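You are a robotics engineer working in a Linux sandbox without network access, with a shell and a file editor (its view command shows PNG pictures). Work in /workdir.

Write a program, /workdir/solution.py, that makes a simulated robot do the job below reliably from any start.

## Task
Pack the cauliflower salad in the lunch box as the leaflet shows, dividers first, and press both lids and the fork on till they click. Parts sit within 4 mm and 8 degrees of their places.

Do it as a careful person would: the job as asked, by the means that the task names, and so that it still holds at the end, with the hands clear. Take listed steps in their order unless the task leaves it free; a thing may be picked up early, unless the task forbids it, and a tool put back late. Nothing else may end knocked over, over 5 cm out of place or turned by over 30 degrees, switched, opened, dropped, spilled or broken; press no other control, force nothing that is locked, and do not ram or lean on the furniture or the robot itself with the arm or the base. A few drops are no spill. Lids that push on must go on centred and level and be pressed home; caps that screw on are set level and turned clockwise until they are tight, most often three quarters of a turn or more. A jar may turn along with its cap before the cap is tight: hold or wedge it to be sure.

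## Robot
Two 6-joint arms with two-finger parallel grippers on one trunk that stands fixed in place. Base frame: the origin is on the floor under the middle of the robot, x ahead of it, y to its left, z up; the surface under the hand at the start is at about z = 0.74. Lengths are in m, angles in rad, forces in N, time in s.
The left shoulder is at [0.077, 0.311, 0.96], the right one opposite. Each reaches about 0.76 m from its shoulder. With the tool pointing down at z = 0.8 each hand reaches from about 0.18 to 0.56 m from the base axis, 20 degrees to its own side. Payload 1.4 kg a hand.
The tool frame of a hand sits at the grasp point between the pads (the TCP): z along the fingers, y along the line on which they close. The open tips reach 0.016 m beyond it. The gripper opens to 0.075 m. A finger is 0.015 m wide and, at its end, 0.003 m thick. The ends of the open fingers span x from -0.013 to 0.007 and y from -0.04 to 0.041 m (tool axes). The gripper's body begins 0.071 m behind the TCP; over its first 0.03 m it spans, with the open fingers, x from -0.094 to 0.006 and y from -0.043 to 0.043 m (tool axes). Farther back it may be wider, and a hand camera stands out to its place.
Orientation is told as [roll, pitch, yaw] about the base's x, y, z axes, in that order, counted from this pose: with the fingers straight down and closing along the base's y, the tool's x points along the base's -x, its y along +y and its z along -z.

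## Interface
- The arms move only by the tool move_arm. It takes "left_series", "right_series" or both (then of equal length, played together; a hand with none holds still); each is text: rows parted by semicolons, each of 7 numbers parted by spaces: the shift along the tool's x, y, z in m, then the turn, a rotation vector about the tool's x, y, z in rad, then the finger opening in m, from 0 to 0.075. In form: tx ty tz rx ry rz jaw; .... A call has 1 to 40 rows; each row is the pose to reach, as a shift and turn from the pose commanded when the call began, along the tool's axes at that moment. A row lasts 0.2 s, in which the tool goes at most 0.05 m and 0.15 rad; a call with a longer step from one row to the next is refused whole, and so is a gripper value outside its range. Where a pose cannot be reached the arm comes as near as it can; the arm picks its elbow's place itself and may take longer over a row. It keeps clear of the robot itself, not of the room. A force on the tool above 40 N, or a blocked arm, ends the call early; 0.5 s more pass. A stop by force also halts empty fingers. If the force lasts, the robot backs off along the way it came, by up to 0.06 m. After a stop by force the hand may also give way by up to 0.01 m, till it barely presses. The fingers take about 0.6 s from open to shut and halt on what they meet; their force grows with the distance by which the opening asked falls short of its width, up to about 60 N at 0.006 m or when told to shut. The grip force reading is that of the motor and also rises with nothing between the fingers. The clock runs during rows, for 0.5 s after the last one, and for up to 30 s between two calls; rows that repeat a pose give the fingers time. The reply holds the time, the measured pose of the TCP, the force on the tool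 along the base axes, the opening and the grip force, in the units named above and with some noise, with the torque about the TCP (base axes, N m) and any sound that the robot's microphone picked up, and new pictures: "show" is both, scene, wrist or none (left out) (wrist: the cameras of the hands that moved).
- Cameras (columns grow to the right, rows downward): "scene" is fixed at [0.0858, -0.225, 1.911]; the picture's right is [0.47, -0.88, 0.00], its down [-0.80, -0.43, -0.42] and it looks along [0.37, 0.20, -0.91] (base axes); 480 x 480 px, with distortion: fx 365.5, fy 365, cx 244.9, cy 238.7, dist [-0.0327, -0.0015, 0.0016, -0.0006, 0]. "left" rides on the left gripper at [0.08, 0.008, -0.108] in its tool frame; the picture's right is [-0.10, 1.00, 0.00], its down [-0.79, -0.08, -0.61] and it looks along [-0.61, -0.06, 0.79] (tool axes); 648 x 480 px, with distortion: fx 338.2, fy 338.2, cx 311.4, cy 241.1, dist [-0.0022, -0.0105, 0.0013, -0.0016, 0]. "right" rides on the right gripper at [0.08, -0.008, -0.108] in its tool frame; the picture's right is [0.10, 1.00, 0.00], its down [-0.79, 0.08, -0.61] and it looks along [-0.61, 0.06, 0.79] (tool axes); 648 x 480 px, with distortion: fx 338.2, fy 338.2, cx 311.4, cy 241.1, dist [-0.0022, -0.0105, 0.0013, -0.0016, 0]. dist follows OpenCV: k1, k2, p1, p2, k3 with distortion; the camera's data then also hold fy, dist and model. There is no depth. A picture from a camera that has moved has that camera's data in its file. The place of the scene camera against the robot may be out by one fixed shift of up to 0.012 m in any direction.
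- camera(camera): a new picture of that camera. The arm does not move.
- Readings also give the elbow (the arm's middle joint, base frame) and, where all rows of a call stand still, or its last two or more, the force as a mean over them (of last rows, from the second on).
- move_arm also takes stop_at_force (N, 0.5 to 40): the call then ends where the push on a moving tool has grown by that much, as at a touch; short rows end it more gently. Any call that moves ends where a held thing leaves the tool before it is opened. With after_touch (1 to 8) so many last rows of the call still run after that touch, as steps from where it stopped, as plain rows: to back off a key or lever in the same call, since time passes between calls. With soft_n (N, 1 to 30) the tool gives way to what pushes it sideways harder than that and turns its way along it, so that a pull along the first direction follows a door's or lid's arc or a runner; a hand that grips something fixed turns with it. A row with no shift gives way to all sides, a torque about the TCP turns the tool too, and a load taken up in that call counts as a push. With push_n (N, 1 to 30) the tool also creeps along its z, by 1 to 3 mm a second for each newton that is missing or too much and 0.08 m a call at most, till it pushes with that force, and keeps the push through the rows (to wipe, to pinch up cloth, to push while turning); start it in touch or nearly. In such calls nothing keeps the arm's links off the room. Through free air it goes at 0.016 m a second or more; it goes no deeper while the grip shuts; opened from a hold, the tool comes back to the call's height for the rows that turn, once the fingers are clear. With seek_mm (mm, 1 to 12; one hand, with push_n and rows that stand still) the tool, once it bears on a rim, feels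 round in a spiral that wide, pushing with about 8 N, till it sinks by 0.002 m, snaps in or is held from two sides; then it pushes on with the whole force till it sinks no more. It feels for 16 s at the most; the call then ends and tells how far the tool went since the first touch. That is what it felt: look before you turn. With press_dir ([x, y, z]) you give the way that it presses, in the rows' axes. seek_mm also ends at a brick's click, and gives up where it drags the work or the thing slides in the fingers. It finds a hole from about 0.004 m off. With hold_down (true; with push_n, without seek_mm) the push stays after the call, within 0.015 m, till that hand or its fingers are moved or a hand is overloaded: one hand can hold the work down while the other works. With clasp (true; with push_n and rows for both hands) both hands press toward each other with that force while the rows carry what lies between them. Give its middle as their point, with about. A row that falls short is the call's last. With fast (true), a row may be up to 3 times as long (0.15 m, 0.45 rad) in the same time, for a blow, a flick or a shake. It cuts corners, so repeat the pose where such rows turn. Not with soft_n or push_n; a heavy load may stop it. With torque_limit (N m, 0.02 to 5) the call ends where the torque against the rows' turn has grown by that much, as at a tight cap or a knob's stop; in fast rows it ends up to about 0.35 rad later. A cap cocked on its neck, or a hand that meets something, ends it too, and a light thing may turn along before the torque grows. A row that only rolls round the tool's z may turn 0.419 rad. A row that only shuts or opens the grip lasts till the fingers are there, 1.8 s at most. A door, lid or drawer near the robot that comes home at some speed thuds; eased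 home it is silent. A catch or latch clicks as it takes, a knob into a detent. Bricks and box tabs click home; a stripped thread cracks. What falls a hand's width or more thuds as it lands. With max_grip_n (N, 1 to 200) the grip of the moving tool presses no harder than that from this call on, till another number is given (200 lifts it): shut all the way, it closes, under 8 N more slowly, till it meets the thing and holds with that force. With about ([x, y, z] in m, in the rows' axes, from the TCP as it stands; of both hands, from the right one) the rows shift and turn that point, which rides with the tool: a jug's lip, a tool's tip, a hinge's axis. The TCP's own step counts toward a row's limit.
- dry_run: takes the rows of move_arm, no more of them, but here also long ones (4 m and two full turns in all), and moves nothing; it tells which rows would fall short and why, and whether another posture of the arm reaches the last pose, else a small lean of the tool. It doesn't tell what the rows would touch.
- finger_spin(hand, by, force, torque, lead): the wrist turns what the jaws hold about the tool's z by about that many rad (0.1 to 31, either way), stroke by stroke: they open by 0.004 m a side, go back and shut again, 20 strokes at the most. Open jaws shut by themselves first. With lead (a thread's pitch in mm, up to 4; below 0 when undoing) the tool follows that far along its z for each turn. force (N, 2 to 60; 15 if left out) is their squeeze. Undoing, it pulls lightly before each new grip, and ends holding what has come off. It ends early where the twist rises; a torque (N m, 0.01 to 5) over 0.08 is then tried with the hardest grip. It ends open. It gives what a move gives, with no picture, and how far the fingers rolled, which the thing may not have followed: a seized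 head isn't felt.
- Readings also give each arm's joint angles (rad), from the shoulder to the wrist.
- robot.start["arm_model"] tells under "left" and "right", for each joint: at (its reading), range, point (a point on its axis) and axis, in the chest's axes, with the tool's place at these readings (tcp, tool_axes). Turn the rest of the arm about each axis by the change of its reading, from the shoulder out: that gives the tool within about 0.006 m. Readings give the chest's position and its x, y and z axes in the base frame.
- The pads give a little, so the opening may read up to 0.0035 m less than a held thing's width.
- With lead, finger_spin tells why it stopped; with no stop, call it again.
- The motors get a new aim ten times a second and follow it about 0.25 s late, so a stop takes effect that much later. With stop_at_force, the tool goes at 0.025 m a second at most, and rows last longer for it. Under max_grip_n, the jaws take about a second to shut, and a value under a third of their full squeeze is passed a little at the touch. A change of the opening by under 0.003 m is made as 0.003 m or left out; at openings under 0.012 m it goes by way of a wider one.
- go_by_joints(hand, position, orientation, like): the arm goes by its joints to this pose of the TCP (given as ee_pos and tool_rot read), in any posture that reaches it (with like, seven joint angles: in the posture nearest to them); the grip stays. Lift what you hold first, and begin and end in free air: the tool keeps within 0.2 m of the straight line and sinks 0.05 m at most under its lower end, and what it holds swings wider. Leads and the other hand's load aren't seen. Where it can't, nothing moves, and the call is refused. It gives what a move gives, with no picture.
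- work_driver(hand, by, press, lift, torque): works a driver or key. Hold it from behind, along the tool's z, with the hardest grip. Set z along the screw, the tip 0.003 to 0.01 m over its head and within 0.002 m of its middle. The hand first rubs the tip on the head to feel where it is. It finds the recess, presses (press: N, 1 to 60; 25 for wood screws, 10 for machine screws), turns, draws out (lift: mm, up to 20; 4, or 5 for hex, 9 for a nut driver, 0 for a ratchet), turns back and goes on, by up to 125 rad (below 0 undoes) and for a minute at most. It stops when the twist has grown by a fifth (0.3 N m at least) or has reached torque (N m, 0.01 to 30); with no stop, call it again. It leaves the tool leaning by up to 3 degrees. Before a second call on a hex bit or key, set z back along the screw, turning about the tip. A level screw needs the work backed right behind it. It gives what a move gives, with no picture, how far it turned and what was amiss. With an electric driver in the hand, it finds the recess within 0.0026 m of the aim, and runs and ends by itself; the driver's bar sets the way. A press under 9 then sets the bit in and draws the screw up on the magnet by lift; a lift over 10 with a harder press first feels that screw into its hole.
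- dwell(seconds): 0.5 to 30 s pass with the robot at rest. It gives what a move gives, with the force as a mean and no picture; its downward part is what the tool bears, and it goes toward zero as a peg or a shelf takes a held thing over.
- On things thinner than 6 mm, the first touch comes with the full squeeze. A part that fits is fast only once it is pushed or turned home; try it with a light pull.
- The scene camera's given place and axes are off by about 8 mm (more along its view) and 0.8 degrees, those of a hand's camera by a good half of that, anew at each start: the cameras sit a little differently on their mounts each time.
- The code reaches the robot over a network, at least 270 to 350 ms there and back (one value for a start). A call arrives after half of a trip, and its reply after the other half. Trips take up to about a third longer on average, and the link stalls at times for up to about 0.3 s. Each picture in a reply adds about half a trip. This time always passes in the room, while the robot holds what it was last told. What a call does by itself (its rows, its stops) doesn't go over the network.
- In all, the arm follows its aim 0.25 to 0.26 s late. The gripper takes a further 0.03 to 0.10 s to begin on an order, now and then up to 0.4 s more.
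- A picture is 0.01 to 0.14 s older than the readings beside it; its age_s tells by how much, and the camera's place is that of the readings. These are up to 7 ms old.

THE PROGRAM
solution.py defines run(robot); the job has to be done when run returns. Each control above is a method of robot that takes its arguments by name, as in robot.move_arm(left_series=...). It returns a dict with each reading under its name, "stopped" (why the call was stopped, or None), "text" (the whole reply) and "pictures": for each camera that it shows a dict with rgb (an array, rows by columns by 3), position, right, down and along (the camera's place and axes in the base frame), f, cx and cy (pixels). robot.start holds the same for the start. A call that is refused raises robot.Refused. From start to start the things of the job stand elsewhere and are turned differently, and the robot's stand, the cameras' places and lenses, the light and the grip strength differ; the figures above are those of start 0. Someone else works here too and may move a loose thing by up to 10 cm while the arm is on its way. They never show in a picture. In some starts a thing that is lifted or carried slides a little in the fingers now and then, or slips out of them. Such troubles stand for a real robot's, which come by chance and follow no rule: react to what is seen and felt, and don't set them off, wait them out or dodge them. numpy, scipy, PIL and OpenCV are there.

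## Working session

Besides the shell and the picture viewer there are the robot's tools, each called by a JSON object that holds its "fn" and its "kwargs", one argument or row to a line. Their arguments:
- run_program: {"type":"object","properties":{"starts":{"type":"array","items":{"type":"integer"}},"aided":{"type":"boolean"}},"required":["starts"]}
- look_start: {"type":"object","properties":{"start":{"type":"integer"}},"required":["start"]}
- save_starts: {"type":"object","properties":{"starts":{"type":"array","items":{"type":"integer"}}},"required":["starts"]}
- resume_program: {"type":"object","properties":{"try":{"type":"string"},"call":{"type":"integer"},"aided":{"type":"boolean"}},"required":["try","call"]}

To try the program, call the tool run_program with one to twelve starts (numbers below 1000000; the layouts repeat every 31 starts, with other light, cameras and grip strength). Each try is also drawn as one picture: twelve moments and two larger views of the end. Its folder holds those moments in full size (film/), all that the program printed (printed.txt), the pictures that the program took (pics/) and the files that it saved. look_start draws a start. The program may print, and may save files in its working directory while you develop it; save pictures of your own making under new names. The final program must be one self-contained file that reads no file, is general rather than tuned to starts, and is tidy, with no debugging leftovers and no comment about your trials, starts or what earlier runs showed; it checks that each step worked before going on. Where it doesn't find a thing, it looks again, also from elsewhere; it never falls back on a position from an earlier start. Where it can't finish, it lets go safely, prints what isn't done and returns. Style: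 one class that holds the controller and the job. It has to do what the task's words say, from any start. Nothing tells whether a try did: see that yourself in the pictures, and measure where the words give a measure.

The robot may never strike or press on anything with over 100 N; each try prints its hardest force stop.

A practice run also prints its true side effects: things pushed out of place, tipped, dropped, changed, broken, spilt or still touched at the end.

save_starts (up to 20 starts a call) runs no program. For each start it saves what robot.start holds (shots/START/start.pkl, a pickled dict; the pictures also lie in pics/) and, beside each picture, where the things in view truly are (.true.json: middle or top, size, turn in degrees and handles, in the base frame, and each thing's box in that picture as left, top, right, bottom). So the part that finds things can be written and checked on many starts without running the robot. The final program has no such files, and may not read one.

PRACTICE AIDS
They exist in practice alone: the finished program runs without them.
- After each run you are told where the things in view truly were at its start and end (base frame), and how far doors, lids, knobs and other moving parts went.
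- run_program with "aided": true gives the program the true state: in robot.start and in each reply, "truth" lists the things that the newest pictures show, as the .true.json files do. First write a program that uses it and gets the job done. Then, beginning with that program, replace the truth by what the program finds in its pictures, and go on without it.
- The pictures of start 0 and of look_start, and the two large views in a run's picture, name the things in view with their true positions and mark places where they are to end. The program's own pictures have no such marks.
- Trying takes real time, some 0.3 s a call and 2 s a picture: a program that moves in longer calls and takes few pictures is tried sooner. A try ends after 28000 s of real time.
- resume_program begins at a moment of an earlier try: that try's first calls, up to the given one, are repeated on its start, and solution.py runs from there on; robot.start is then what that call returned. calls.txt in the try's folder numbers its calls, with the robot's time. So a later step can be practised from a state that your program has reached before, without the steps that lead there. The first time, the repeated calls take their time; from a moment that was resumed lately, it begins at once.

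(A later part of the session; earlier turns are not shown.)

View /workdir/dev/a.png

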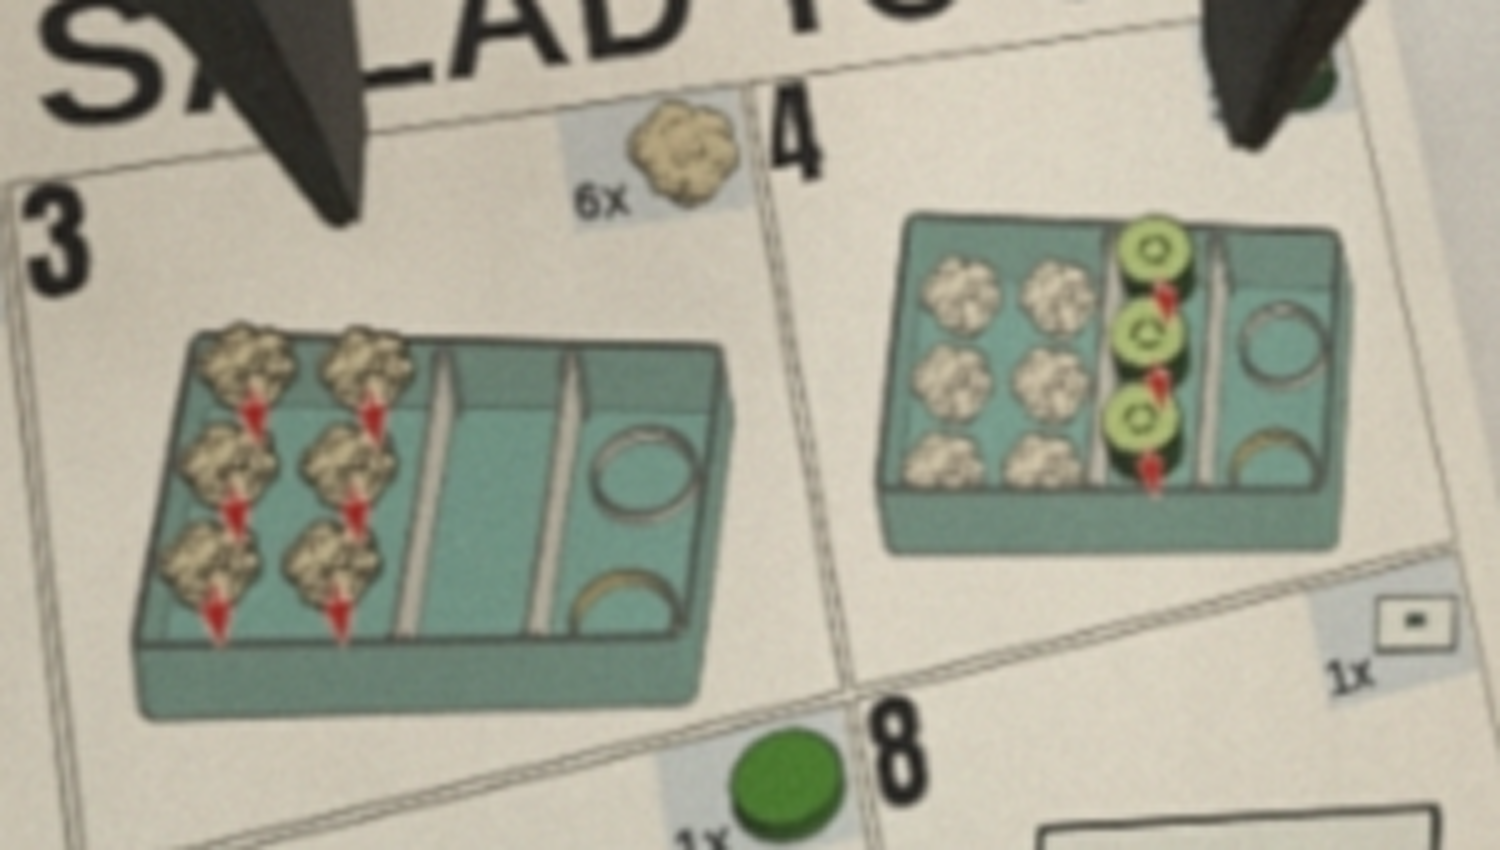

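View /workdir/dev/b.png

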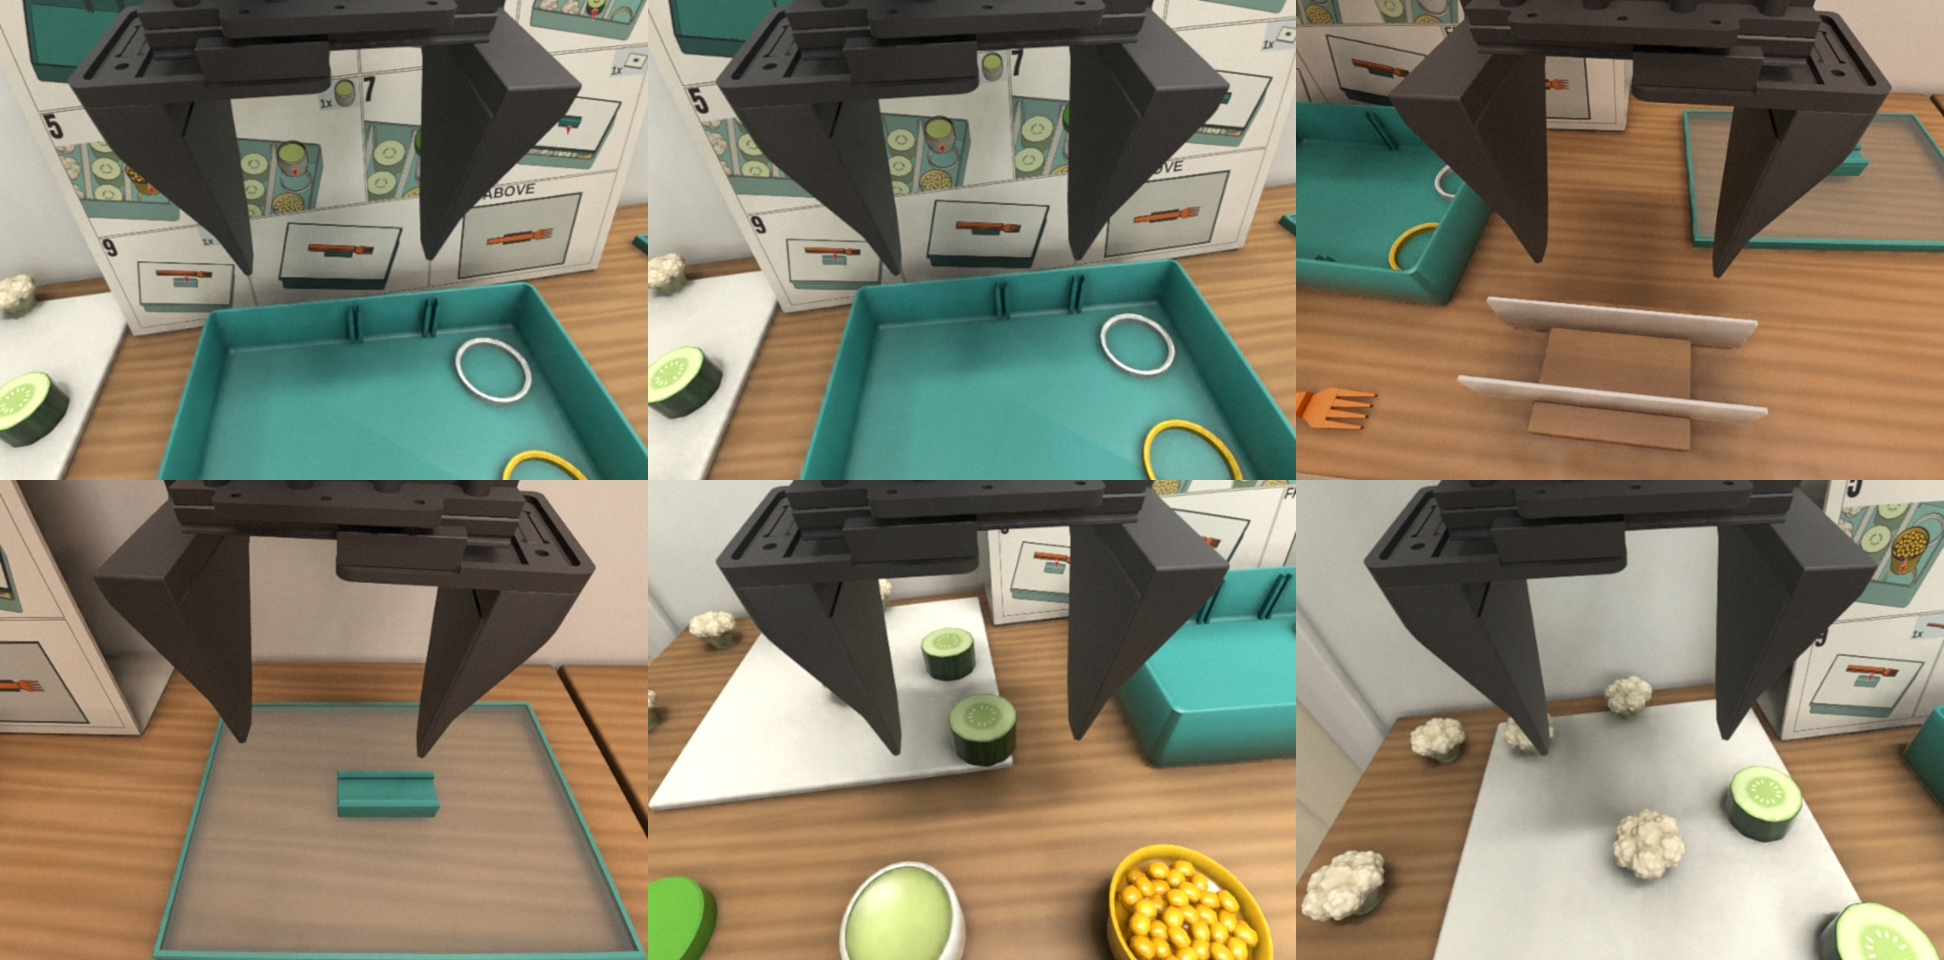

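```bash
cd /workdir; cat > dev/kin0.py <<'EOF'
import pickle,numpy as np
from scipy.spatial.transform import Rotation as Rot
np.set_printoptions(precision=4,suppress=True,linewidth=150)
R0=np.diag([-1.,1,-1])
def rpy(r,p,y): return Rot.from_euler('xyz',[r,p,y]).as_matrix()@R0
def fk(m,q):
    T=np.eye(4); fr=[]
    for j in range(7):
        a=np.array(m['axis'][j]);p=np.array(m['point'][j])
        fr.append((T[:3,:3]@p+T[:3,3],T[:3,:3]@a))
        if j==2: continue
        R=Rot.from_rotvec(a/np.linalg.norm(a)*(q[j]-m['at'][j])).as_matrix()
        S=np.eye(4);S[:3,:3]=R;S[:3,3]=p-R@p;T=T@S
    return T[:3,:3]@m['tcp']+T[:3,3]+[0,0,.96],T[:3,:3]@np.array(m['tool_axes']).T,fr
if __name__=='__main__':
  s=pickle.load(open('shots/1/start.pkl','rb'))
  L=pickle.load(open('runs/003_start1/log.pkl','rb'))
  print(L[-1][4].keys())
  for tag,h,p,R,r in L:
    pp,RR,_=fk(s['arm_model'][h],r[h+'_joint angles'])
    Rm=rpy(*r[h+'_tool_rot'])
    o=''
    if h in r.get('pictures',{}):
        c=r['pictures'][h]; o=(Rm.T@(c['position']-r[h+'_ee_pos']), Rm.T@c['along'],Rm.T@c['right'],c['age_s'])
    print(tag,(pp-r[h+'_ee_pos'])*1000,Rot.from_matrix(RR@Rm.T).as_rotvec(),*o)
  for i in (0,1,5):
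   s=pickle.load(open(f'shots/{i}/start.pkl','rb'))
   for h in('left','right'):
    p,R,fr=fk(s['arm_model'][h],[0,0,0,np.pi/2,0,np.pi/2,0])
    print(h,p,R.T.round(3).tolist())
    if i==0:
      for f in fr: print('  ',f)
EOF
python3 dev/kin0.py
```

```text
dict_keys(['stopped', 'text', 'time', 'left_ee_pos', 'left_tool_rot', 'left_ft_force', 'left_mean force', 'left_wrist_torque', 'left_gripper_width', 'left_grip_force', 'left_joint angles', 'left_elbow', 'right_ee_pos', 'right_tool_rot', 'right_ft_force', 'right_mean force', 'right_wrist_torque', 'right_gripper_width', 'right_grip_force', 'right_joint angles', 'right_elbow', "left joints allow a turn about the tool's z of", 'chest position', 'chest axes', 'truth', 'pictures'])
r0 [0.1347 0.0913 0.1115] [-0.0003 -0.0003  0.002 ] [ 0.0797 -0.0084 -0.1087] [-0.6092  0.0617  0.7906] [ 0.1001  0.995  -0.0005] 0.052
l0 [0.3961 0.2654 0.2012] [ 0.0005 -0.0007  0.0008] [ 0.0796  0.0085 -0.1072] [-0.6086 -0.0583  0.7913] [-0.0972  0.9953 -0.0015] 0.041
l1 [ 0.1338 -0.1672 -0.2668] [ 0.0005  0.0014 -0.0004] [ 0.0793  0.008  -0.1076] [-0.6087 -0.0587  0.7913] [-0.0969  0.9953 -0.0008] 0.03
l2 [-0.3871 -0.0872 -0.4704] [0.0013 0.0007 0.0014] [ 0.0797  0.0078 -0.1078] [-0.6092 -0.0566  0.791 ] [-0.0965  0.9953 -0.0031] 0.026
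l3 [ 0.1173  0.0099 -0.4174] [ 0.0006  0.0009 -0.0003] [ 0.0796  0.0083 -0.1073] [-0.6091 -0.0586  0.791 ] [-0.0968  0.9953 -0.0007] 0.046
l4 [0.0318 0.0977 0.9377] [-0.0025 -0.0004 -0.0003] [ 0.0795  0.0083 -0.1076] [-0.6087 -0.059   0.7913] [-0.0969  0.9953 -0.0003] 0.029
l5 [ 0.0275 -0.0675 -0.423 ] [-0.0004  0.0017  0.0006] [ 0.0795  0.0081 -0.1075] [-0.6086 -0.0582  0.7914] [-0.0969  0.9953 -0.0013] 0.019
l6 [ 0.1873 -0.5168  0.7724] [-0.0007 -0.0028 -0.0012] [ 0.0799  0.0083 -0.1076] [-0.6092 -0.0582  0.7909] [-0.0968  0.9954 -0.0012] 0.042
l7 [ 0.0448 -0.4365  0.0602] [-0.0002  0.0002  0.0006] [ 0.0794  0.0078 -0.1075] [-0.6087 -0.0572  0.7913] [-0.096   0.9955 -0.0019] 0.019
l8 [-0.3389  0.1463 -0.6101] [ 0.0003  0.0006 -0.0007] [ 0.0797  0.0085 -0.1073] [-0.6086 -0.0583  0.7913] [-0.0965  0.9952 -0.0007] 0.042
l9 [-0.2247 -0.1998 -0.0637] [ 0.     -0.0009 -0.0009] [ 0.0795  0.0082 -0.1077] [-0.6096 -0.0592  0.7905] [-0.0973  0.9952 -0.0006] 0.027
r1 [ 0.12   -0.0388 -0.1071] [-0.0008 -0.001  -0.0011] [ 0.08   -0.0083 -0.1084] [-0.6092  0.0605  0.7908] [ 0.0981  0.9952 -0.0005] 0.028
r2 [-0.057  -0.0119  0.0966] [ 0.0007 -0.0005 -0.0018] [ 0.0801 -0.0085 -0.1084] [-0.608   0.0604  0.7917] [ 0.098   0.9952 -0.0007] 0.031
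r3 [ 0.2938  0.4453 -0.2921] [0.0019 0.0002 0.002 ] [ 0.0798 -0.0084 -0.1084] [-0.6082  0.0614  0.7913] [ 0.0986  0.9951 -0.0014] 0.021
l9 [-0.2203  0.1032 -0.4653] [ 0.0017 -0.0001 -0.001 ]
l10 [-0.1878  0.0042 -0.1836] [-0.0017  0.0005  0.0004] [ 0.0793  0.0084 -0.1077] [-0.6095 -0.059   0.7906] [-0.0956  0.9954  0.0005] 0.049
l11 [ 0.211  -0.0294 -0.1357] [ 0.0002 -0.0005  0.0015] [ 0.0794  0.008  -0.1077] [-0.6089 -0.0574  0.7912] [-0.0958  0.9954 -0.0016] 0.021
left [0.5654 0.3    1.24  ] [[-0.0, -0.0, -1.0], [-0.0, 1.0, -0.0], [1.0, 0.0, -0.0]]
   (array([ 0.06  ,  0.3   , -0.0409]), array([ 0.,  0., -1.]))
   (array([ 0.0801,  0.3   , -0.    ]), array([-0.,  1.,  0.]))
   (array([ 0.0801,  0.3   , -0.    ]), array([0., 0., 0.]))
   (array([0.08 , 0.3  , 0.264]), array([-0.,  1.,  0.]))
   (array([0.325 , 0.2999, 0.324 ]), array([-0.,  1., -0.]))
   (array([0.399 , 0.3   , 0.3636]), array([0.0001, 0.    , 1.    ]))
   (array([0.4343, 0.3   , 0.324 ]), array([-1.    , -0.0001,  0.0001]))
right [ 0.5653 -0.3     1.24  ] [[-0.0, 0.0, -1.0], [0.0, 1.0, 0.0], [1.0, 0.0, -0.0]]
   (array([ 0.06  , -0.3   , -0.0409]), array([0., 0., 1.]))
   (array([ 0.08, -0.3 ,  0.  ]), array([0.0001, 1.    , 0.    ]))
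   (array([ 0.08, -0.3 ,  0.  ]), array([0., 0., 0.]))
   (array([ 0.08 , -0.3  ,  0.264]), array([0.0001, 1.    , 0.    ]))
   (array([ 0.3251, -0.3   ,  0.324 ]), array([0.0001, 1.    , 0.    ]))
   (array([ 0.399 , -0.3   ,  0.3634]), array([-0.,  0., -1.]))
   (array([ 0.4343, -0.3   ,  0.3239]), array([ 1.    ,  0.    , -0.0001]))
left [0.5653 0.3    1.24  ] [[0.0, 0.0, -1.0], [-0.0, 1.0, 0.0], [1.0, 0.0, 0.0]]
right [ 0.5653 -0.3     1.24  ] [[-0.0, 0.0, -1.0], [-0.0, 1.0, 0.0], [1.0, 0.0, -0.0]]
left [0.5653 0.3    1.2399] [[-0.0, -0.0, -1.0], [0.0, 1.0, -0.0], [1.0, -0.0, 0.0]]
right [ 0.5653 -0.3     1.24  ] [[-0.0, 0.0, -1.0], [-0.0, 1.0, 0.0], [1.0, 0.0, -0.0]]
```

```bash
cd /workdir; cat > dev/lib.py <<'EOF'
import pickle,numpy as np,time,cv2
from scipy.spatial.transform import Rotation as Rot
np.set_printoptions(precision=4,suppress=True,linewidth=170)
R0=np.diag([-1.,1,-1])
def rpy(r,p,y): return Rot.from_euler('xyz',[r,p,y]).as_matrix()@R0
def rx(a): c,s=np.cos(a),np.sin(a); return np.array([[1,0,0],[0,c,-s],[0,s,c]])
def ry(a): c,s=np.cos(a),np.sin(a); return np.array([[c,0,s],[0,1,0],[-s,0,c]])
def rz(a): c,s=np.cos(a),np.sin(a); return np.array([[c,-s,0],[s,c,0],[0,0,1]])
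def TT(R,p):
    T=np.eye(4);T[:3,:3]=R;T[:3,3]=p;return T
def inv(T): return TT(T[:3,:3].T,-T[:3,:3].T@T[:3,3])
def rv(R): return Rot.from_matrix(R).as_rotvec()
def ex(w): return Rot.from_rotvec(w).as_matrix()
def pose(p,head=0,lean=0): return TT(rpy(0,-lean,head),p)
SY={'left':.3,'right':-.3}
RT=np.array([[0,0,1.],[0,1,0],[-1,0,0]])
LO=np.array([-2.58,-1.535,.035-np.pi/2,-1.535,-1.535,-2.059]);HI=np.array([2.58,2.059,3.054-np.pi/2,1.535,1.535,2.059])
def canon(h,a):
    s=1 if h=='right' else -1
    return np.array([s*a[0],a[1],a[3]-np.pi/2,a[4],-s*(a[5]-np.pi/2),s*a[6]])
def fk(h,q,full=False):
    R=rz(q[0]);p=np.array([.06,SY[h],.96]);P=[p];A=[R[:,2]]
    p=p+R@[.02,0,0];P.append(p);A.append(R[:,1]);R=R@ry(q[1])
    p=p+R@[0,0,.264];P.append(p);A.append(R[:,1]);R=R@ry(q[2])
    p=p+R@[.245,0,.06];P.append(p);A.append(R[:,1]);R=R@ry(q[3])
    p=p+R@[.074,0,0];P.append(p);A.append(R[:,2]);R=R@rz(q[4])
    P.append(p);A.append(R[:,0]);R=R@rx(q[5])
    T=TT(R@RT,p+R@[.1663,0,-.044])
    return (T,np.array(P),np.array(A)) if full else T
def ik(h,T):
    R=T[:3,:3]@RT.T;W=T[:3,3]-R@[.1663,0,-.044]-[.06,SY[h],.96]
    q1=np.arctan2(W[1],W[0]);M=rz(-q1)@R
    q5=np.arcsin(np.clip(M[1,0],-1,1));s=np.arctan2(-M[2,0],M[0,0]);q6=np.arctan2(-M[1,2],M[1,1])
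    x=np.hypot(W[0],W[1])-.02-.074*np.cos(s);z=W[2]+.074*np.sin(s)
    a,b=.264,np.hypot(.245,.06);d=np.hypot(x,z)
    c=(d*d-a*a-b*b)/(2*a*b)
    if abs(c)>1: return None
    e=np.arccos(c);q2=np.arctan2(x,z)-np.arctan2(b*np.sin(e),a+b*np.cos(e));q3=e-np.arctan2(.245,.06)
    return np.array([q1,q2,q3,s-q2-q3,q5,q6])
def reach(h,T,m=.05,e=.35):
    q=ik(h,T)
    return q is not None and (q>LO+m).all() and (q<HI-m).all() and q[2]+np.arctan2(.245,.06)>e
class X:
    def __init__(s,robot):
        s.r=robot; s.last=robot.start; s.log=[]
        s.cmd={h:s.meas(h) for h in('left','right')}
        s.jaw={h:.075 if s.last[h+'_gripper_width']>.07 else 0 for h in('left','right')}
    def meas(s,h): return TT(rpy(*s.last[h+'_tool_rot']),s.last[h+'_ee_pos'])
    def go(s,h,T,show='wrist',tag='',hold=1,v=.04,jaw=None,**kw):
        if not reach(h,T,.02,.15): print('unreach',tag); return False
        if jaw is not None: s.jaw[h]=jaw
        C=s.cmd[h];q0=ik(h,C);q1=ik(h,T)
        n=int(max(np.linalg.norm(T[:3,3]-C[:3,3])/v,np.linalg.norm(rv(C[:3,:3].T@T[:3,:3]))/.11,0)*1.1)+1
        rows=[]
        for k in range(1,n+1):
            D=inv(C)@fk(h,q0+(q1-q0)*k/n); rows.append(np.r_[D[:3,3],rv(D[:3,:3]),s.jaw[h]])
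        rows+=rows[-1:]*hold
        a={h+'_series':'; '.join(' '.join('%.5f'%v for v in r) for r in rows)}
        if show: a['show']=show
        s.last=s.r.move_arm(**a,**kw); s.cmd[h]=T
        if s.last['stopped'] or 'reach' in s.last['text']: print(tag,s.last['text'])
        s.log.append((tag,h,T,s.last)); return True
    def cam(s,h,tag=''):
        s.last=s.r.camera(camera=h); s.log.append((tag,h,s.cmd.get(h),s.last))
    def save(s): pickle.dump(s.log,open('log.pkl','wb'))
def thing(tr,n): return [t for t in tr if t['name']==n]
EOF
cat > dev/t1.py <<'EOF'
import sys;sys.path.insert(0,'/workdir/dev')
from lib import *
L=pickle.load(open('runs/003_start1/log.pkl','rb'))
for tag,h,p,R,r in L:
    q=canon(h,r[h+'_joint angles']);T=TT(rpy(*r[h+'_tool_rot']),r[h+'_ee_pos'])
    qc=ik(h,TT(R,p))
    print(tag,(fk(h,q)[:3,3]-T[:3,3])*1000,(ik(h,T)-q)*1000, None if qc is None else (ik(h,T)-qc)*1000)
for z in (.76,.82,.88):
  for dh in (0,.5,1.0,1.57):
    o=[]
    for l in range(-10,60,10):
        rs=[r for r in np.arange(.1,.8,.005) if reach('left',pose([.06+r,.3,z],dh,np.radians(l)))]
        o.append('%d:%.2f-%.3f'%(l,rs[0],rs[-1]) if rs else '%d:-'%l)
    print(z,dh,*o)
EOF
python3 dev/t1.py
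```

```text
r0 [0.1877 0.1031 0.0979] [-0.7939 -0.2857  0.7752 -0.11    0.2013  1.2376] [  0.116  -16.5196  21.1469 -25.8404  -0.0024  16.1475]
l0 [0.4091 0.2303 0.1642] [-1.0655 -1.2124  0.7404  0.8888 -0.1198 -0.6235] [  9.2337   7.1387 -18.3604  24.0249  -4.2004 -13.843 ]
l1 [ 0.1271 -0.2021 -0.2872] [-0.0099 -1.9468  1.6968 -1.3991  0.6059  0.0436] [ 10.9324 -14.9416  23.3627  17.7122 -18.6723  15.1229]
l2 [-0.3879 -0.1264 -0.4875] [ 1.3165 -0.0178 -1.2317 -0.3574 -2.6835  1.1507] [ -3.1866 -20.6882  26.2564  18.5826  11.3823  -6.035 ]
l3 [ 0.1131 -0.0327 -0.4253] [-0.1491 -1.4022  1.159  -0.932   0.3459 -0.2668] [  3.3667 -23.5998  29.0945 -28.3085 -16.3027  14.9235]
l4 [0.0296 0.047  0.9376] [-0.5866  0.9787  1.4093 -0.8432  1.7027  0.6706] [  3.7927 -15.5774   7.2443 -17.6395 -13.5271  13.2294]
l5 [ 0.0201 -0.1115 -0.4329] [-0.1892 -2.0478  2.8121 -2.4464  0.8185  1.336 ] [-6.3311 17.0009 -9.3876 14.4256 17.763  15.6672]
l6 [ 0.1795 -0.5556  0.7595] [ 0.8947  0.8927  0.1639  1.773  -0.5115 -0.9028] [ -5.0725  37.962  -21.2871  23.2214  20.7843   4.2706]
l7 [ 0.0376 -0.4732  0.0411] [ 1.035  -0.9318  1.7969 -1.5132 -0.861   1.4066] [-1.4222 32.9225 -7.3537  9.0902 18.3041 -9.3381]
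l8 [-0.3124  0.0953 -0.629 ] [  0.1018   6.9772 -16.3361   8.596    0.2226  -0.5358] NoneTraceback (most recent call last):
  File "/workdir/dev/t1.py", line 7, in <module>
    print(tag,(fk(h,q)[:3,3]-T[:3,3])*1000,(ik(h,T)-q)*1000, None if qc is None else (ik(h,T)-qc)*1000)
                                            ~~~~~~~^~
TypeError: unsupported operand type(s) for -: 'NoneType' and 'float'
```

```bash
cd /workdir; sed -i '/^for tag/,/^    print(tag/d' dev/t1.py; python3 dev/t1.py
cat > solution.py <<'EOF'
import sys;sys.path.insert(0,'/workdir/dev')
from lib import *
def run(robot):
    x=X(robot); rng=np.random.default_rng(1)
    b=np.array(thing(robot.start['truth'],'lunch box')[0]['centre'])
    park={'left':pose([.28,.42,1.0],0.3,.2),'right':pose([.28,-.42,1.0],-.3,.2)}
    x.go('right',park['right'],show=None); x.go('left',park['left'],show=None)
    for h in('left','right'):
        x.go(h,pose([b[0]-.03,b[1],.95],0,.5),show=None)
        n=0
        while n<26:
            z=rng.uniform(.83,.96); head=rng.uniform(-1.3,1.3); lean=rng.uniform(-.25,.6)
            T=pose([0,0,z],head,lean)
            c=T@[.08,0,-.108,1]; a=T[:3,:3]@[-.30,0,.95]
            hit=c[:3]+a*(.77-c[2])/a[2]
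            T[:2,3]=b[:2]-hit[:2]+rng.uniform(-.03,.03,2)
            if T[0,3]>b[0]+.07 or T[0,3]+.1*np.cos(head)*(lean<.2)>b[0]+.11 or not reach(h,T): continue
            x.go(h,T,tag='box',hold=2); n+=1
        x.go(h,pose([b[0]-.05,b[1],.95],0,.5),show=None)
        x.go(h,park[h],show=None)
    x.save()
EOF
```

```text
0.76 0 -10:0.10-0.440 0:0.10-0.480 10:0.11-0.520 20:0.15-0.565 30:0.20-0.605 40:0.24-0.645 50:0.28-0.680
0.76 0.5 -10:0.10-0.450 0:0.10-0.485 10:0.11-0.525 20:0.15-0.560 30:0.19-0.595 40:0.22-0.630 50:0.25-0.665
0.76 1.0 -10:0.10-0.475 0:0.10-0.500 10:0.11-0.525 20:0.13-0.545 30:0.14-0.565 40:0.14-0.585 50:0.13-0.605
0.76 1.57 -10:0.10-0.520 0:0.10-0.520 10:0.11-0.525 20:0.11-0.525 30:0.12-0.520 40:0.21-0.510 50:0.33-0.500
0.82 0 -10:0.10-0.430 0:0.10-0.470 10:0.10-0.515 20:0.10-0.555 30:0.14-0.600 40:0.21-0.640 50:0.27-0.680
0.82 0.5 -10:0.10-0.440 0:0.10-0.475 10:0.10-0.515 20:0.10-0.550 30:0.11-0.590 40:0.18-0.625 50:0.23-0.660
0.82 1.0 -10:0.10-0.465 0:0.10-0.490 10:0.10-0.515 20:0.10-0.535 30:0.10-0.560 40:0.10-0.580 50:0.13-0.600
0.82 1.57 -10:0.10-0.510 0:0.10-0.515 10:0.10-0.515 20:0.10-0.515 30:0.12-0.510 40:0.21-0.505 50:0.33-0.490
0.88 0 -10:0.10-0.400 0:0.10-0.455 10:0.10-0.495 20:0.10-0.540 30:0.10-0.585 40:0.11-0.630 50:0.16-0.670
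0.88 0.5 -10:0.10-0.410 0:0.10-0.460 10:0.10-0.495 20:0.10-0.535 30:0.10-0.575 40:0.10-0.615 50:0.10-0.650
0.88 1.0 -10:0.10-0.445 0:0.10-0.475 10:0.10-0.500 20:0.10-0.520 30:0.10-0.545 40:0.10-0.565 50:0.13-0.590
0.88 1.57 -10:0.10-0.495 0:0.10-0.500 10:0.10-0.500 20:0.10-0.495 30:0.12-0.490 40:0.21-0.480 50:0.33-0.455
```

{"fn": "run_program", "kwargs": {
  "starts": [4,9,11],
  "aided": true
}}

```text
start 4: the program ran to its end; ended at 199 s after 60 calls; force stops 0; side effects: none; picture: runs/004_start4/film.png
truly, at the start (base frame, m): lunch box middle [0.419, -0.054, 0.765], turned -87.0 degrees; divider middle [0.33, -0.27, 0.767], turned -103.0 degrees; divider middle [0.373, -0.28, 0.767], turned -103.0 degrees; raw floret middle [0.422, 0.383, 0.765], turned -90.0 degrees; raw floret middle [0.496, 0.276, 0.765], turned 175.0 degrees; raw floret middle [0.305, 0.469, 0.757], turned -31.0 degrees; raw floret middle [0.423, 0.296, 0.765], turned -55.0 degrees; raw floret middle [0.478, 0.483, 0.757], turned -73.0 degrees; raw floret middle [0.501, 0.143, 0.757], turned 148.0 degrees; cucumber chunk middle [0.275, 0.112, 0.752], turned 84.0 degrees; cucumber chunk middle [0.363, 0.391, 0.756], turned -169.0 degrees; cucumber chunk middle [0.61, 0.261, 0.76], turned 121.0 degrees; sweet corn cup middle [0.354, 0.131, 0.759], turned -163.0 degrees; dressing pot middle [0.321, 0.267, 0.758], turned -87.0 degrees; dressing pot lid middle [0.289, 0.379, 0.746], turned 148.0 degrees; lunch box lid middle [0.508, -0.398, 0.754], turned -90.0 degrees
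truly, at the end (base frame, m): lunch box middle [0.419, -0.054, 0.765], turned -87.0 degrees; divider middle [0.33, -0.27, 0.767], turned -103.0 degrees; divider middle [0.373, -0.28, 0.767], turned -103.0 degrees; raw floret middle [0.422, 0.383, 0.765], turned -90.0 degrees; raw floret middle [0.496, 0.276, 0.765], turned 175.0 degrees; raw floret middle [0.305, 0.469, 0.757], turned -31.0 degrees; raw floret middle [0.423, 0.296, 0.765], turned -55.0 degrees; raw floret middle [0.478, 0.483, 0.757], turned -73.0 degrees; raw floret middle [0.501, 0.143, 0.757], turned 148.0 degrees; cucumber chunk middle [0.275, 0.112, 0.752], turned 84.0 degrees; cucumber chunk middle [0.363, 0.391, 0.756], turned -169.0 degrees; cucumber chunk middle [0.61, 0.261, 0.76], turned 121.0 degrees; sweet corn cup middle [0.354, 0.131, 0.759], turned -163.0 degrees; dressing pot middle [0.321, 0.267, 0.758], turned -87.0 degrees; dressing pot lid middle [0.289, 0.379, 0.746], turned 148.0 degrees; lunch box lid middle [0.508, -0.398, 0.754], turned -90.0 degrees

start 9: the program ran to its end; ended at 184 s after 60 calls; force stops 0; side effects: none; picture: runs/004_start9/film.png
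truly, at the start (base frame, m): lunch box middle [0.444, -0.075, 0.765], turned -92.0 degrees; divider middle [0.322, -0.309, 0.767], turned -87.0 degrees; divider middle [0.366, -0.307, 0.767], turned -87.0 degrees; raw floret middle [0.282, 0.125, 0.757], turned 12.0 degrees; raw floret middle [0.495, 0.426, 0.757], turned -126.0 degrees; raw floret middle [0.601, 0.427, 0.757], turned 18.0 degrees; raw floret middle [0.453, 0.175, 0.765], turned 165.0 degrees; raw floret middle [0.3, 0.354, 0.757], turned 115.0 degrees; raw floret middle [0.573, 0.268, 0.765], turned -30.0 degrees; cucumber chunk middle [0.539, 0.179, 0.76], turned -47.0 degrees; cucumber chunk middle [0.607, 0.177, 0.76], turned -102.0 degrees; cucumber chunk middle [0.491, 0.097, 0.752], turned 21.0 degrees; sweet corn cup middle [0.294, -0.032, 0.759], turned -121.0 degrees; dressing pot middle [0.353, 0.096, 0.758], turned -63.0 degrees; dressing pot lid middle [0.31, 0.217, 0.746], turned 87.0 degrees; lunch box lid middle [0.498, -0.461, 0.754], turned -89.0 degrees
truly, at the end (base frame, m): lunch box middle [0.444, -0.075, 0.765], turned -92.0 degrees; divider middle [0.322, -0.309, 0.767], turned -87.0 degrees; divider middle [0.366, -0.307, 0.767], turned -87.0 degrees; raw floret middle [0.282, 0.125, 0.757], turned 12.0 degrees; raw floret middle [0.495, 0.426, 0.757], turned -126.0 degrees; raw floret middle [0.601, 0.427, 0.757], turned 18.0 degrees; raw floret middle [0.453, 0.175, 0.765], turned 165.0 degrees; raw floret middle [0.3, 0.354, 0.757], turned 115.0 degrees; raw floret middle [0.573, 0.268, 0.765], turned -30.0 degrees; cucumber chunk middle [0.539, 0.179, 0.76], turned -47.0 degrees; cucumber chunk middle [0.607, 0.177, 0.76], turned -102.0 degrees; cucumber chunk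 middle [0.491, 0.097, 0.752], turned 21.0 degrees; sweet corn cup middle [0.294, -0.032, 0.759], turned -121.0 degrees; dressing pot middle [0.353, 0.096, 0.758], turned -63.0 degrees; dressing pot lid middle [0.31, 0.217, 0.746], turned 87.0 degrees; lunch box lid middle [0.498, -0.461, 0.754], turned -89.0 degrees

start 11: the program ran to its end; ended at 211 s after 60 calls; force stops 0; side effects: none; picture: runs/004_start11/film.png
truly, at the start (base frame, m): lunch box middle [0.386, 0.027, 0.765], turned -94.0 degrees; divider middle [0.248, -0.19, 0.767], turned -103.0 degrees; divider middle [0.291, -0.2, 0.767], turned -103.0 degrees; raw floret middle [0.372, 0.433, 0.765], turned -90.0 degrees; raw floret middle [0.393, 0.524, 0.757], turned -62.0 degrees; raw floret middle [0.471, 0.532, 0.757], turned -43.0 degrees; raw floret middle [0.45, 0.344, 0.765], turned 65.0 degrees; raw floret middle [0.361, 0.205, 0.757], turned 174.0 degrees; raw floret middle [0.455, 0.19, 0.757], turned -79.0 degrees; cucumber chunk middle [0.274, 0.33, 0.752], turned 4.0 degrees; cucumber chunk middle [0.442, 0.262, 0.76], turned 106.0 degrees; cucumber chunk middle [0.558, 0.281, 0.76], turned -119.0 degrees; sweet corn cup middle [0.278, 0.227, 0.759], turned -90.0 degrees; dressing pot middle [0.251, 0.159, 0.758], turned 106.0 degrees; dressing pot lid middle [0.284, 0.416, 0.746], turned -128.0 degrees; lunch box lid middle [0.448, -0.364, 0.754], turned -91.0 degrees
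truly, at the end (base frame, m): lunch box middle [0.386, 0.027, 0.765], turned -94.0 degrees; divider middle [0.248, -0.19, 0.767], turned -103.0 degrees; divider middle [0.291, -0.2, 0.767], turned -103.0 degrees; raw floret middle [0.372, 0.433, 0.765], turned -90.0 degrees; raw floret middle [0.393, 0.524, 0.757], turned -62.0 degrees; raw floret middle [0.471, 0.532, 0.757], turned -43.0 degrees; raw floret middle [0.45, 0.344, 0.765], turned 65.0 degrees; raw floret middle [0.361, 0.205, 0.757], turned 174.0 degrees; raw floret middle [0.455, 0.19, 0.757], turned -79.0 degrees; cucumber chunk middle [0.274, 0.33, 0.752], turned 4.0 degrees; cucumber chunk middle [0.442, 0.262, 0.76], turned 106.0 degrees; cucumber chunk middle [0.558, 0.281, 0.76], turned -119.0 degrees; sweet corn cup middle [0.278, 0.227, 0.759], turned -90.0 degrees; dressing pot middle [0.251, 0.159, 0.758], turned 106.0 degrees; dressing pot lid middle [0.284, 0.416, 0.746], turned -128.0 degrees; lunch box lid middle [0.448, -0.364, 0.754], turned -91.0 degrees
```

```bash
cd /workdir; cat runs/004_start*/printed.txt | head -20; cat > dev/t2.py <<'EOF'
import sys;sys.path.insert(0,'/workdir/dev')
from lib import *
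L=[l for l in pickle.load(open('runs/004_start9/log.pkl','rb')) if l[0]=='box']
ims=[l[3]['pictures'][l[1]]['rgb'][::-1,::-1,::-1] for l in L[:3]+L[26:29]]
cv2.imwrite('dev/a.png',np.vstack([np.hstack(ims[r*3:r*3+3]) for r in range(2)]))
EOF
python3 dev/t2.py
```

```text
(no output)
```

View /workdir/dev/a.png

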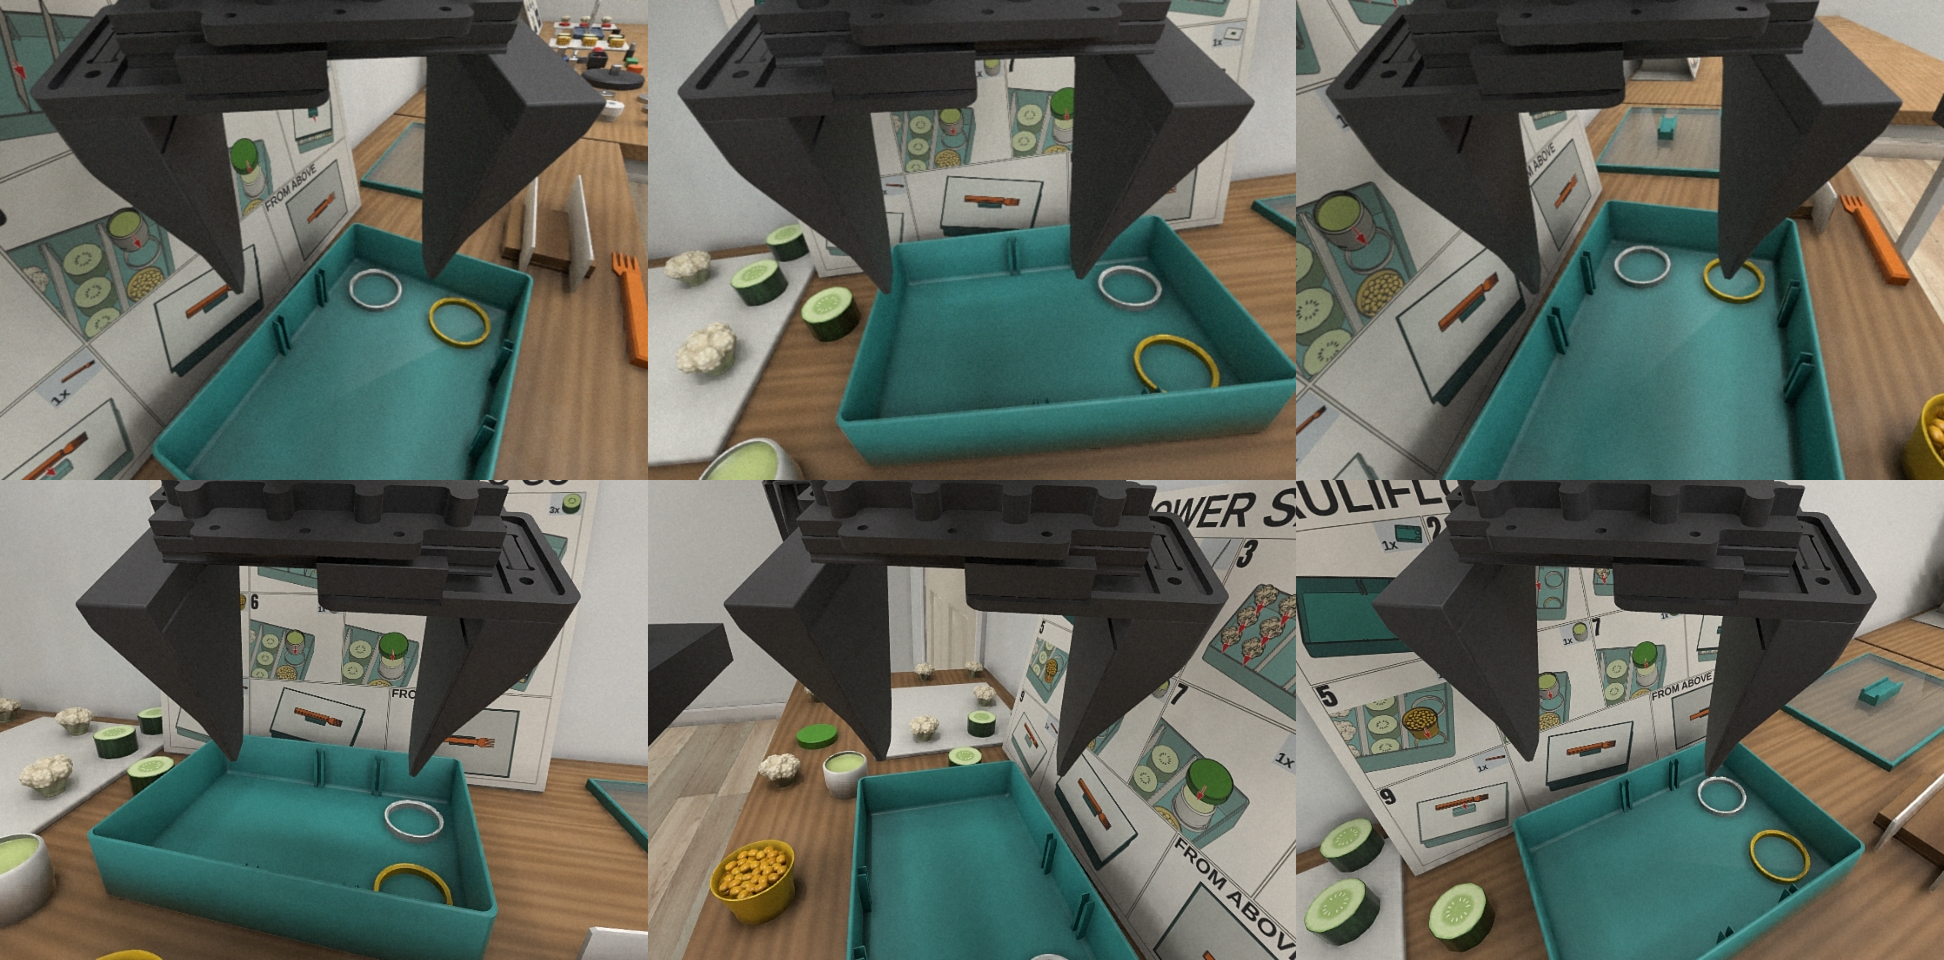

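```bash
cd /workdir; cat > dev/t2.py <<'EOF'
import sys;sys.path.insert(0,'/workdir/dev')
from lib import *
L=[l for l in pickle.load(open('runs/004_start4/log.pkl','rb')) if l[0]=='box']
ims=[cv2.resize(l[3]['pictures'][l[1]]['rgb'][::-1,::-1,::-1],None,fx=.4,fy=.4,interpolation=cv2.INTER_AREA) for l in L[:48]]
cv2.imwrite('dev/a.png',np.vstack([np.hstack(ims[r*7:r*7+7]) for r in range(6)]))
EOF
python3 dev/t2.py
```

```text
(no output)
```

View /workdir/dev/a.png

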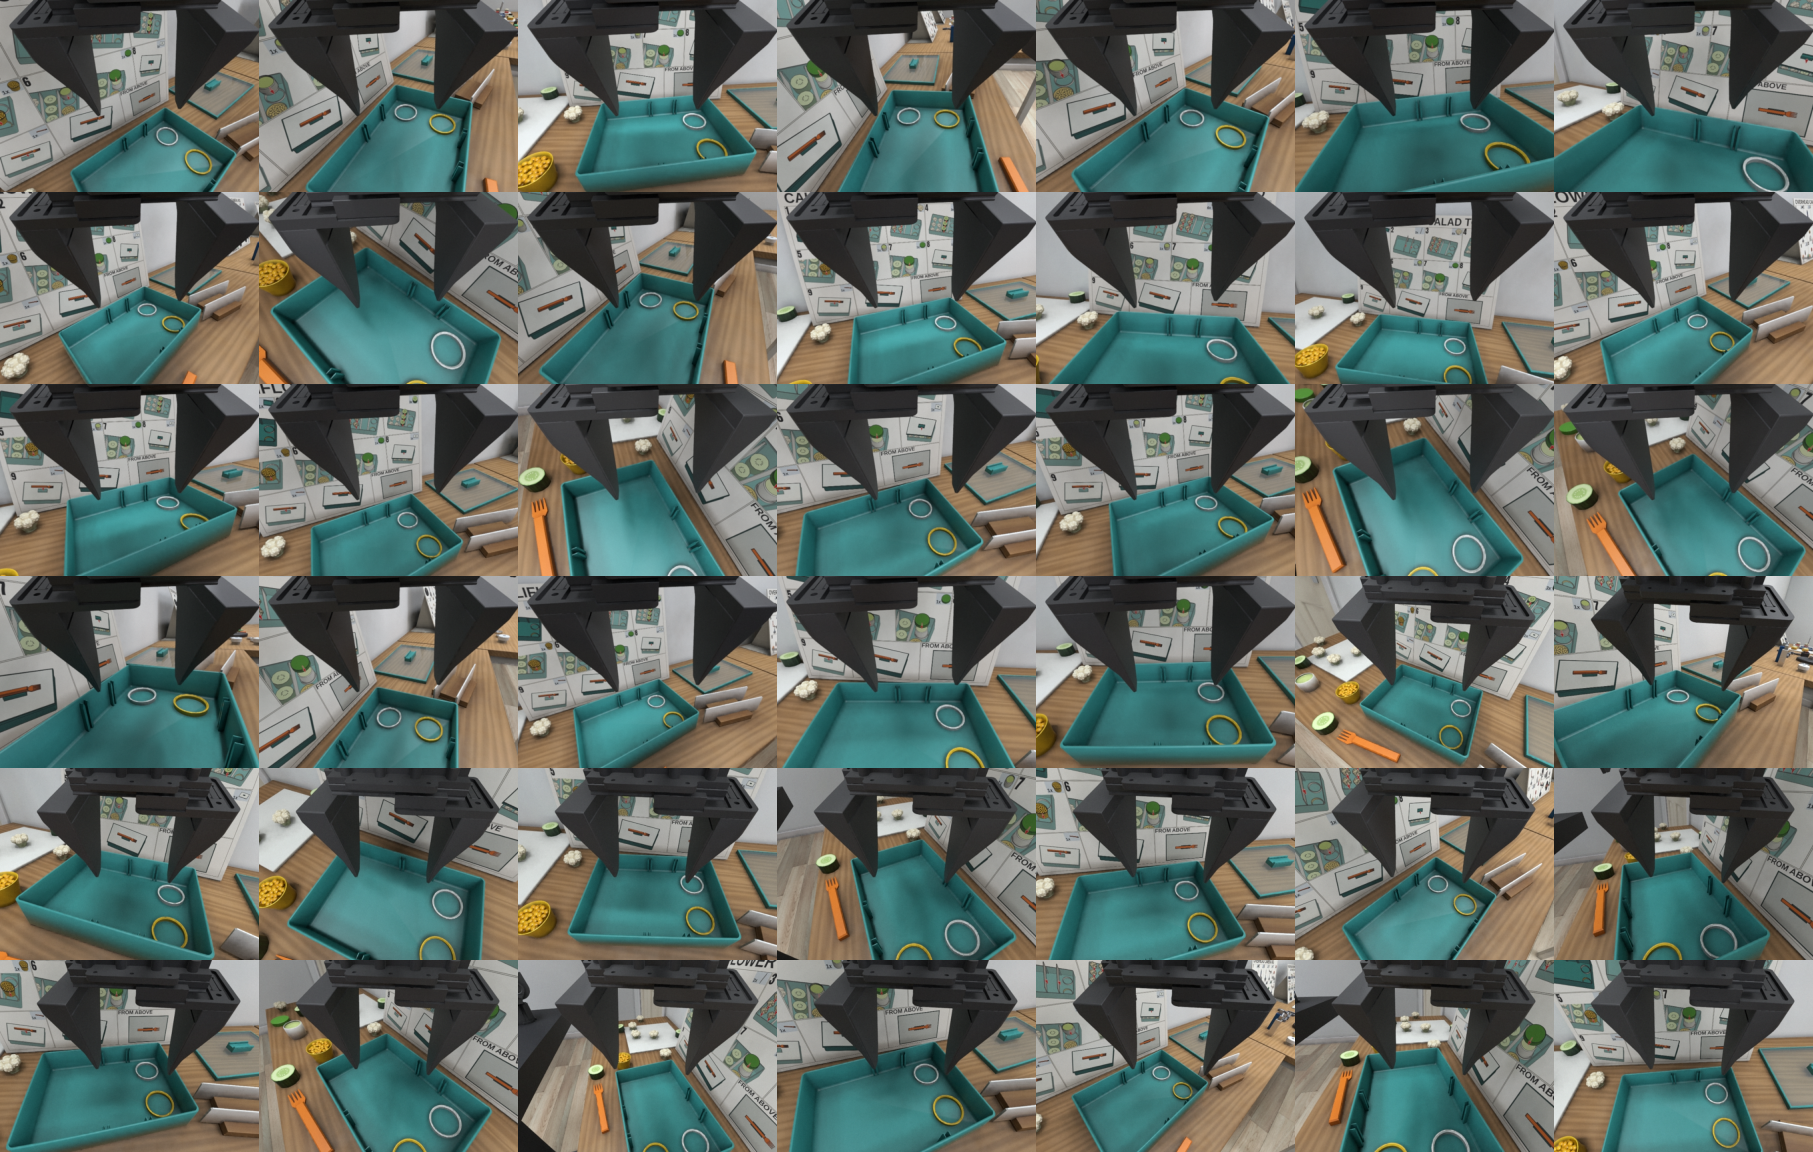

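```bash
cd /workdir; cat > dev/t2.py <<'EOF'
import sys;sys.path.insert(0,'/workdir/dev')
from lib import *
L=[l for l in pickle.load(open('runs/004_start4/log.pkl','rb')) if l[0]=='box']
l=L[21];a=l[3]['pictures'][l[1]]['rgb'][::-1,::-1,::-1]
l=L[29];b=l[3]['pictures'][l[1]]['rgb'][::-1,::-1,::-1]
f=lambda a:cv2.resize(a,None,fx=2.6,fy=2.6,interpolation=cv2.INTER_CUBIC)
cv2.imwrite('dev/a.png',np.vstack([f(a[240:,100:]),f(b[200:,50:598])]))
EOF
python3 dev/t2.py
```

```text
(no output)
```

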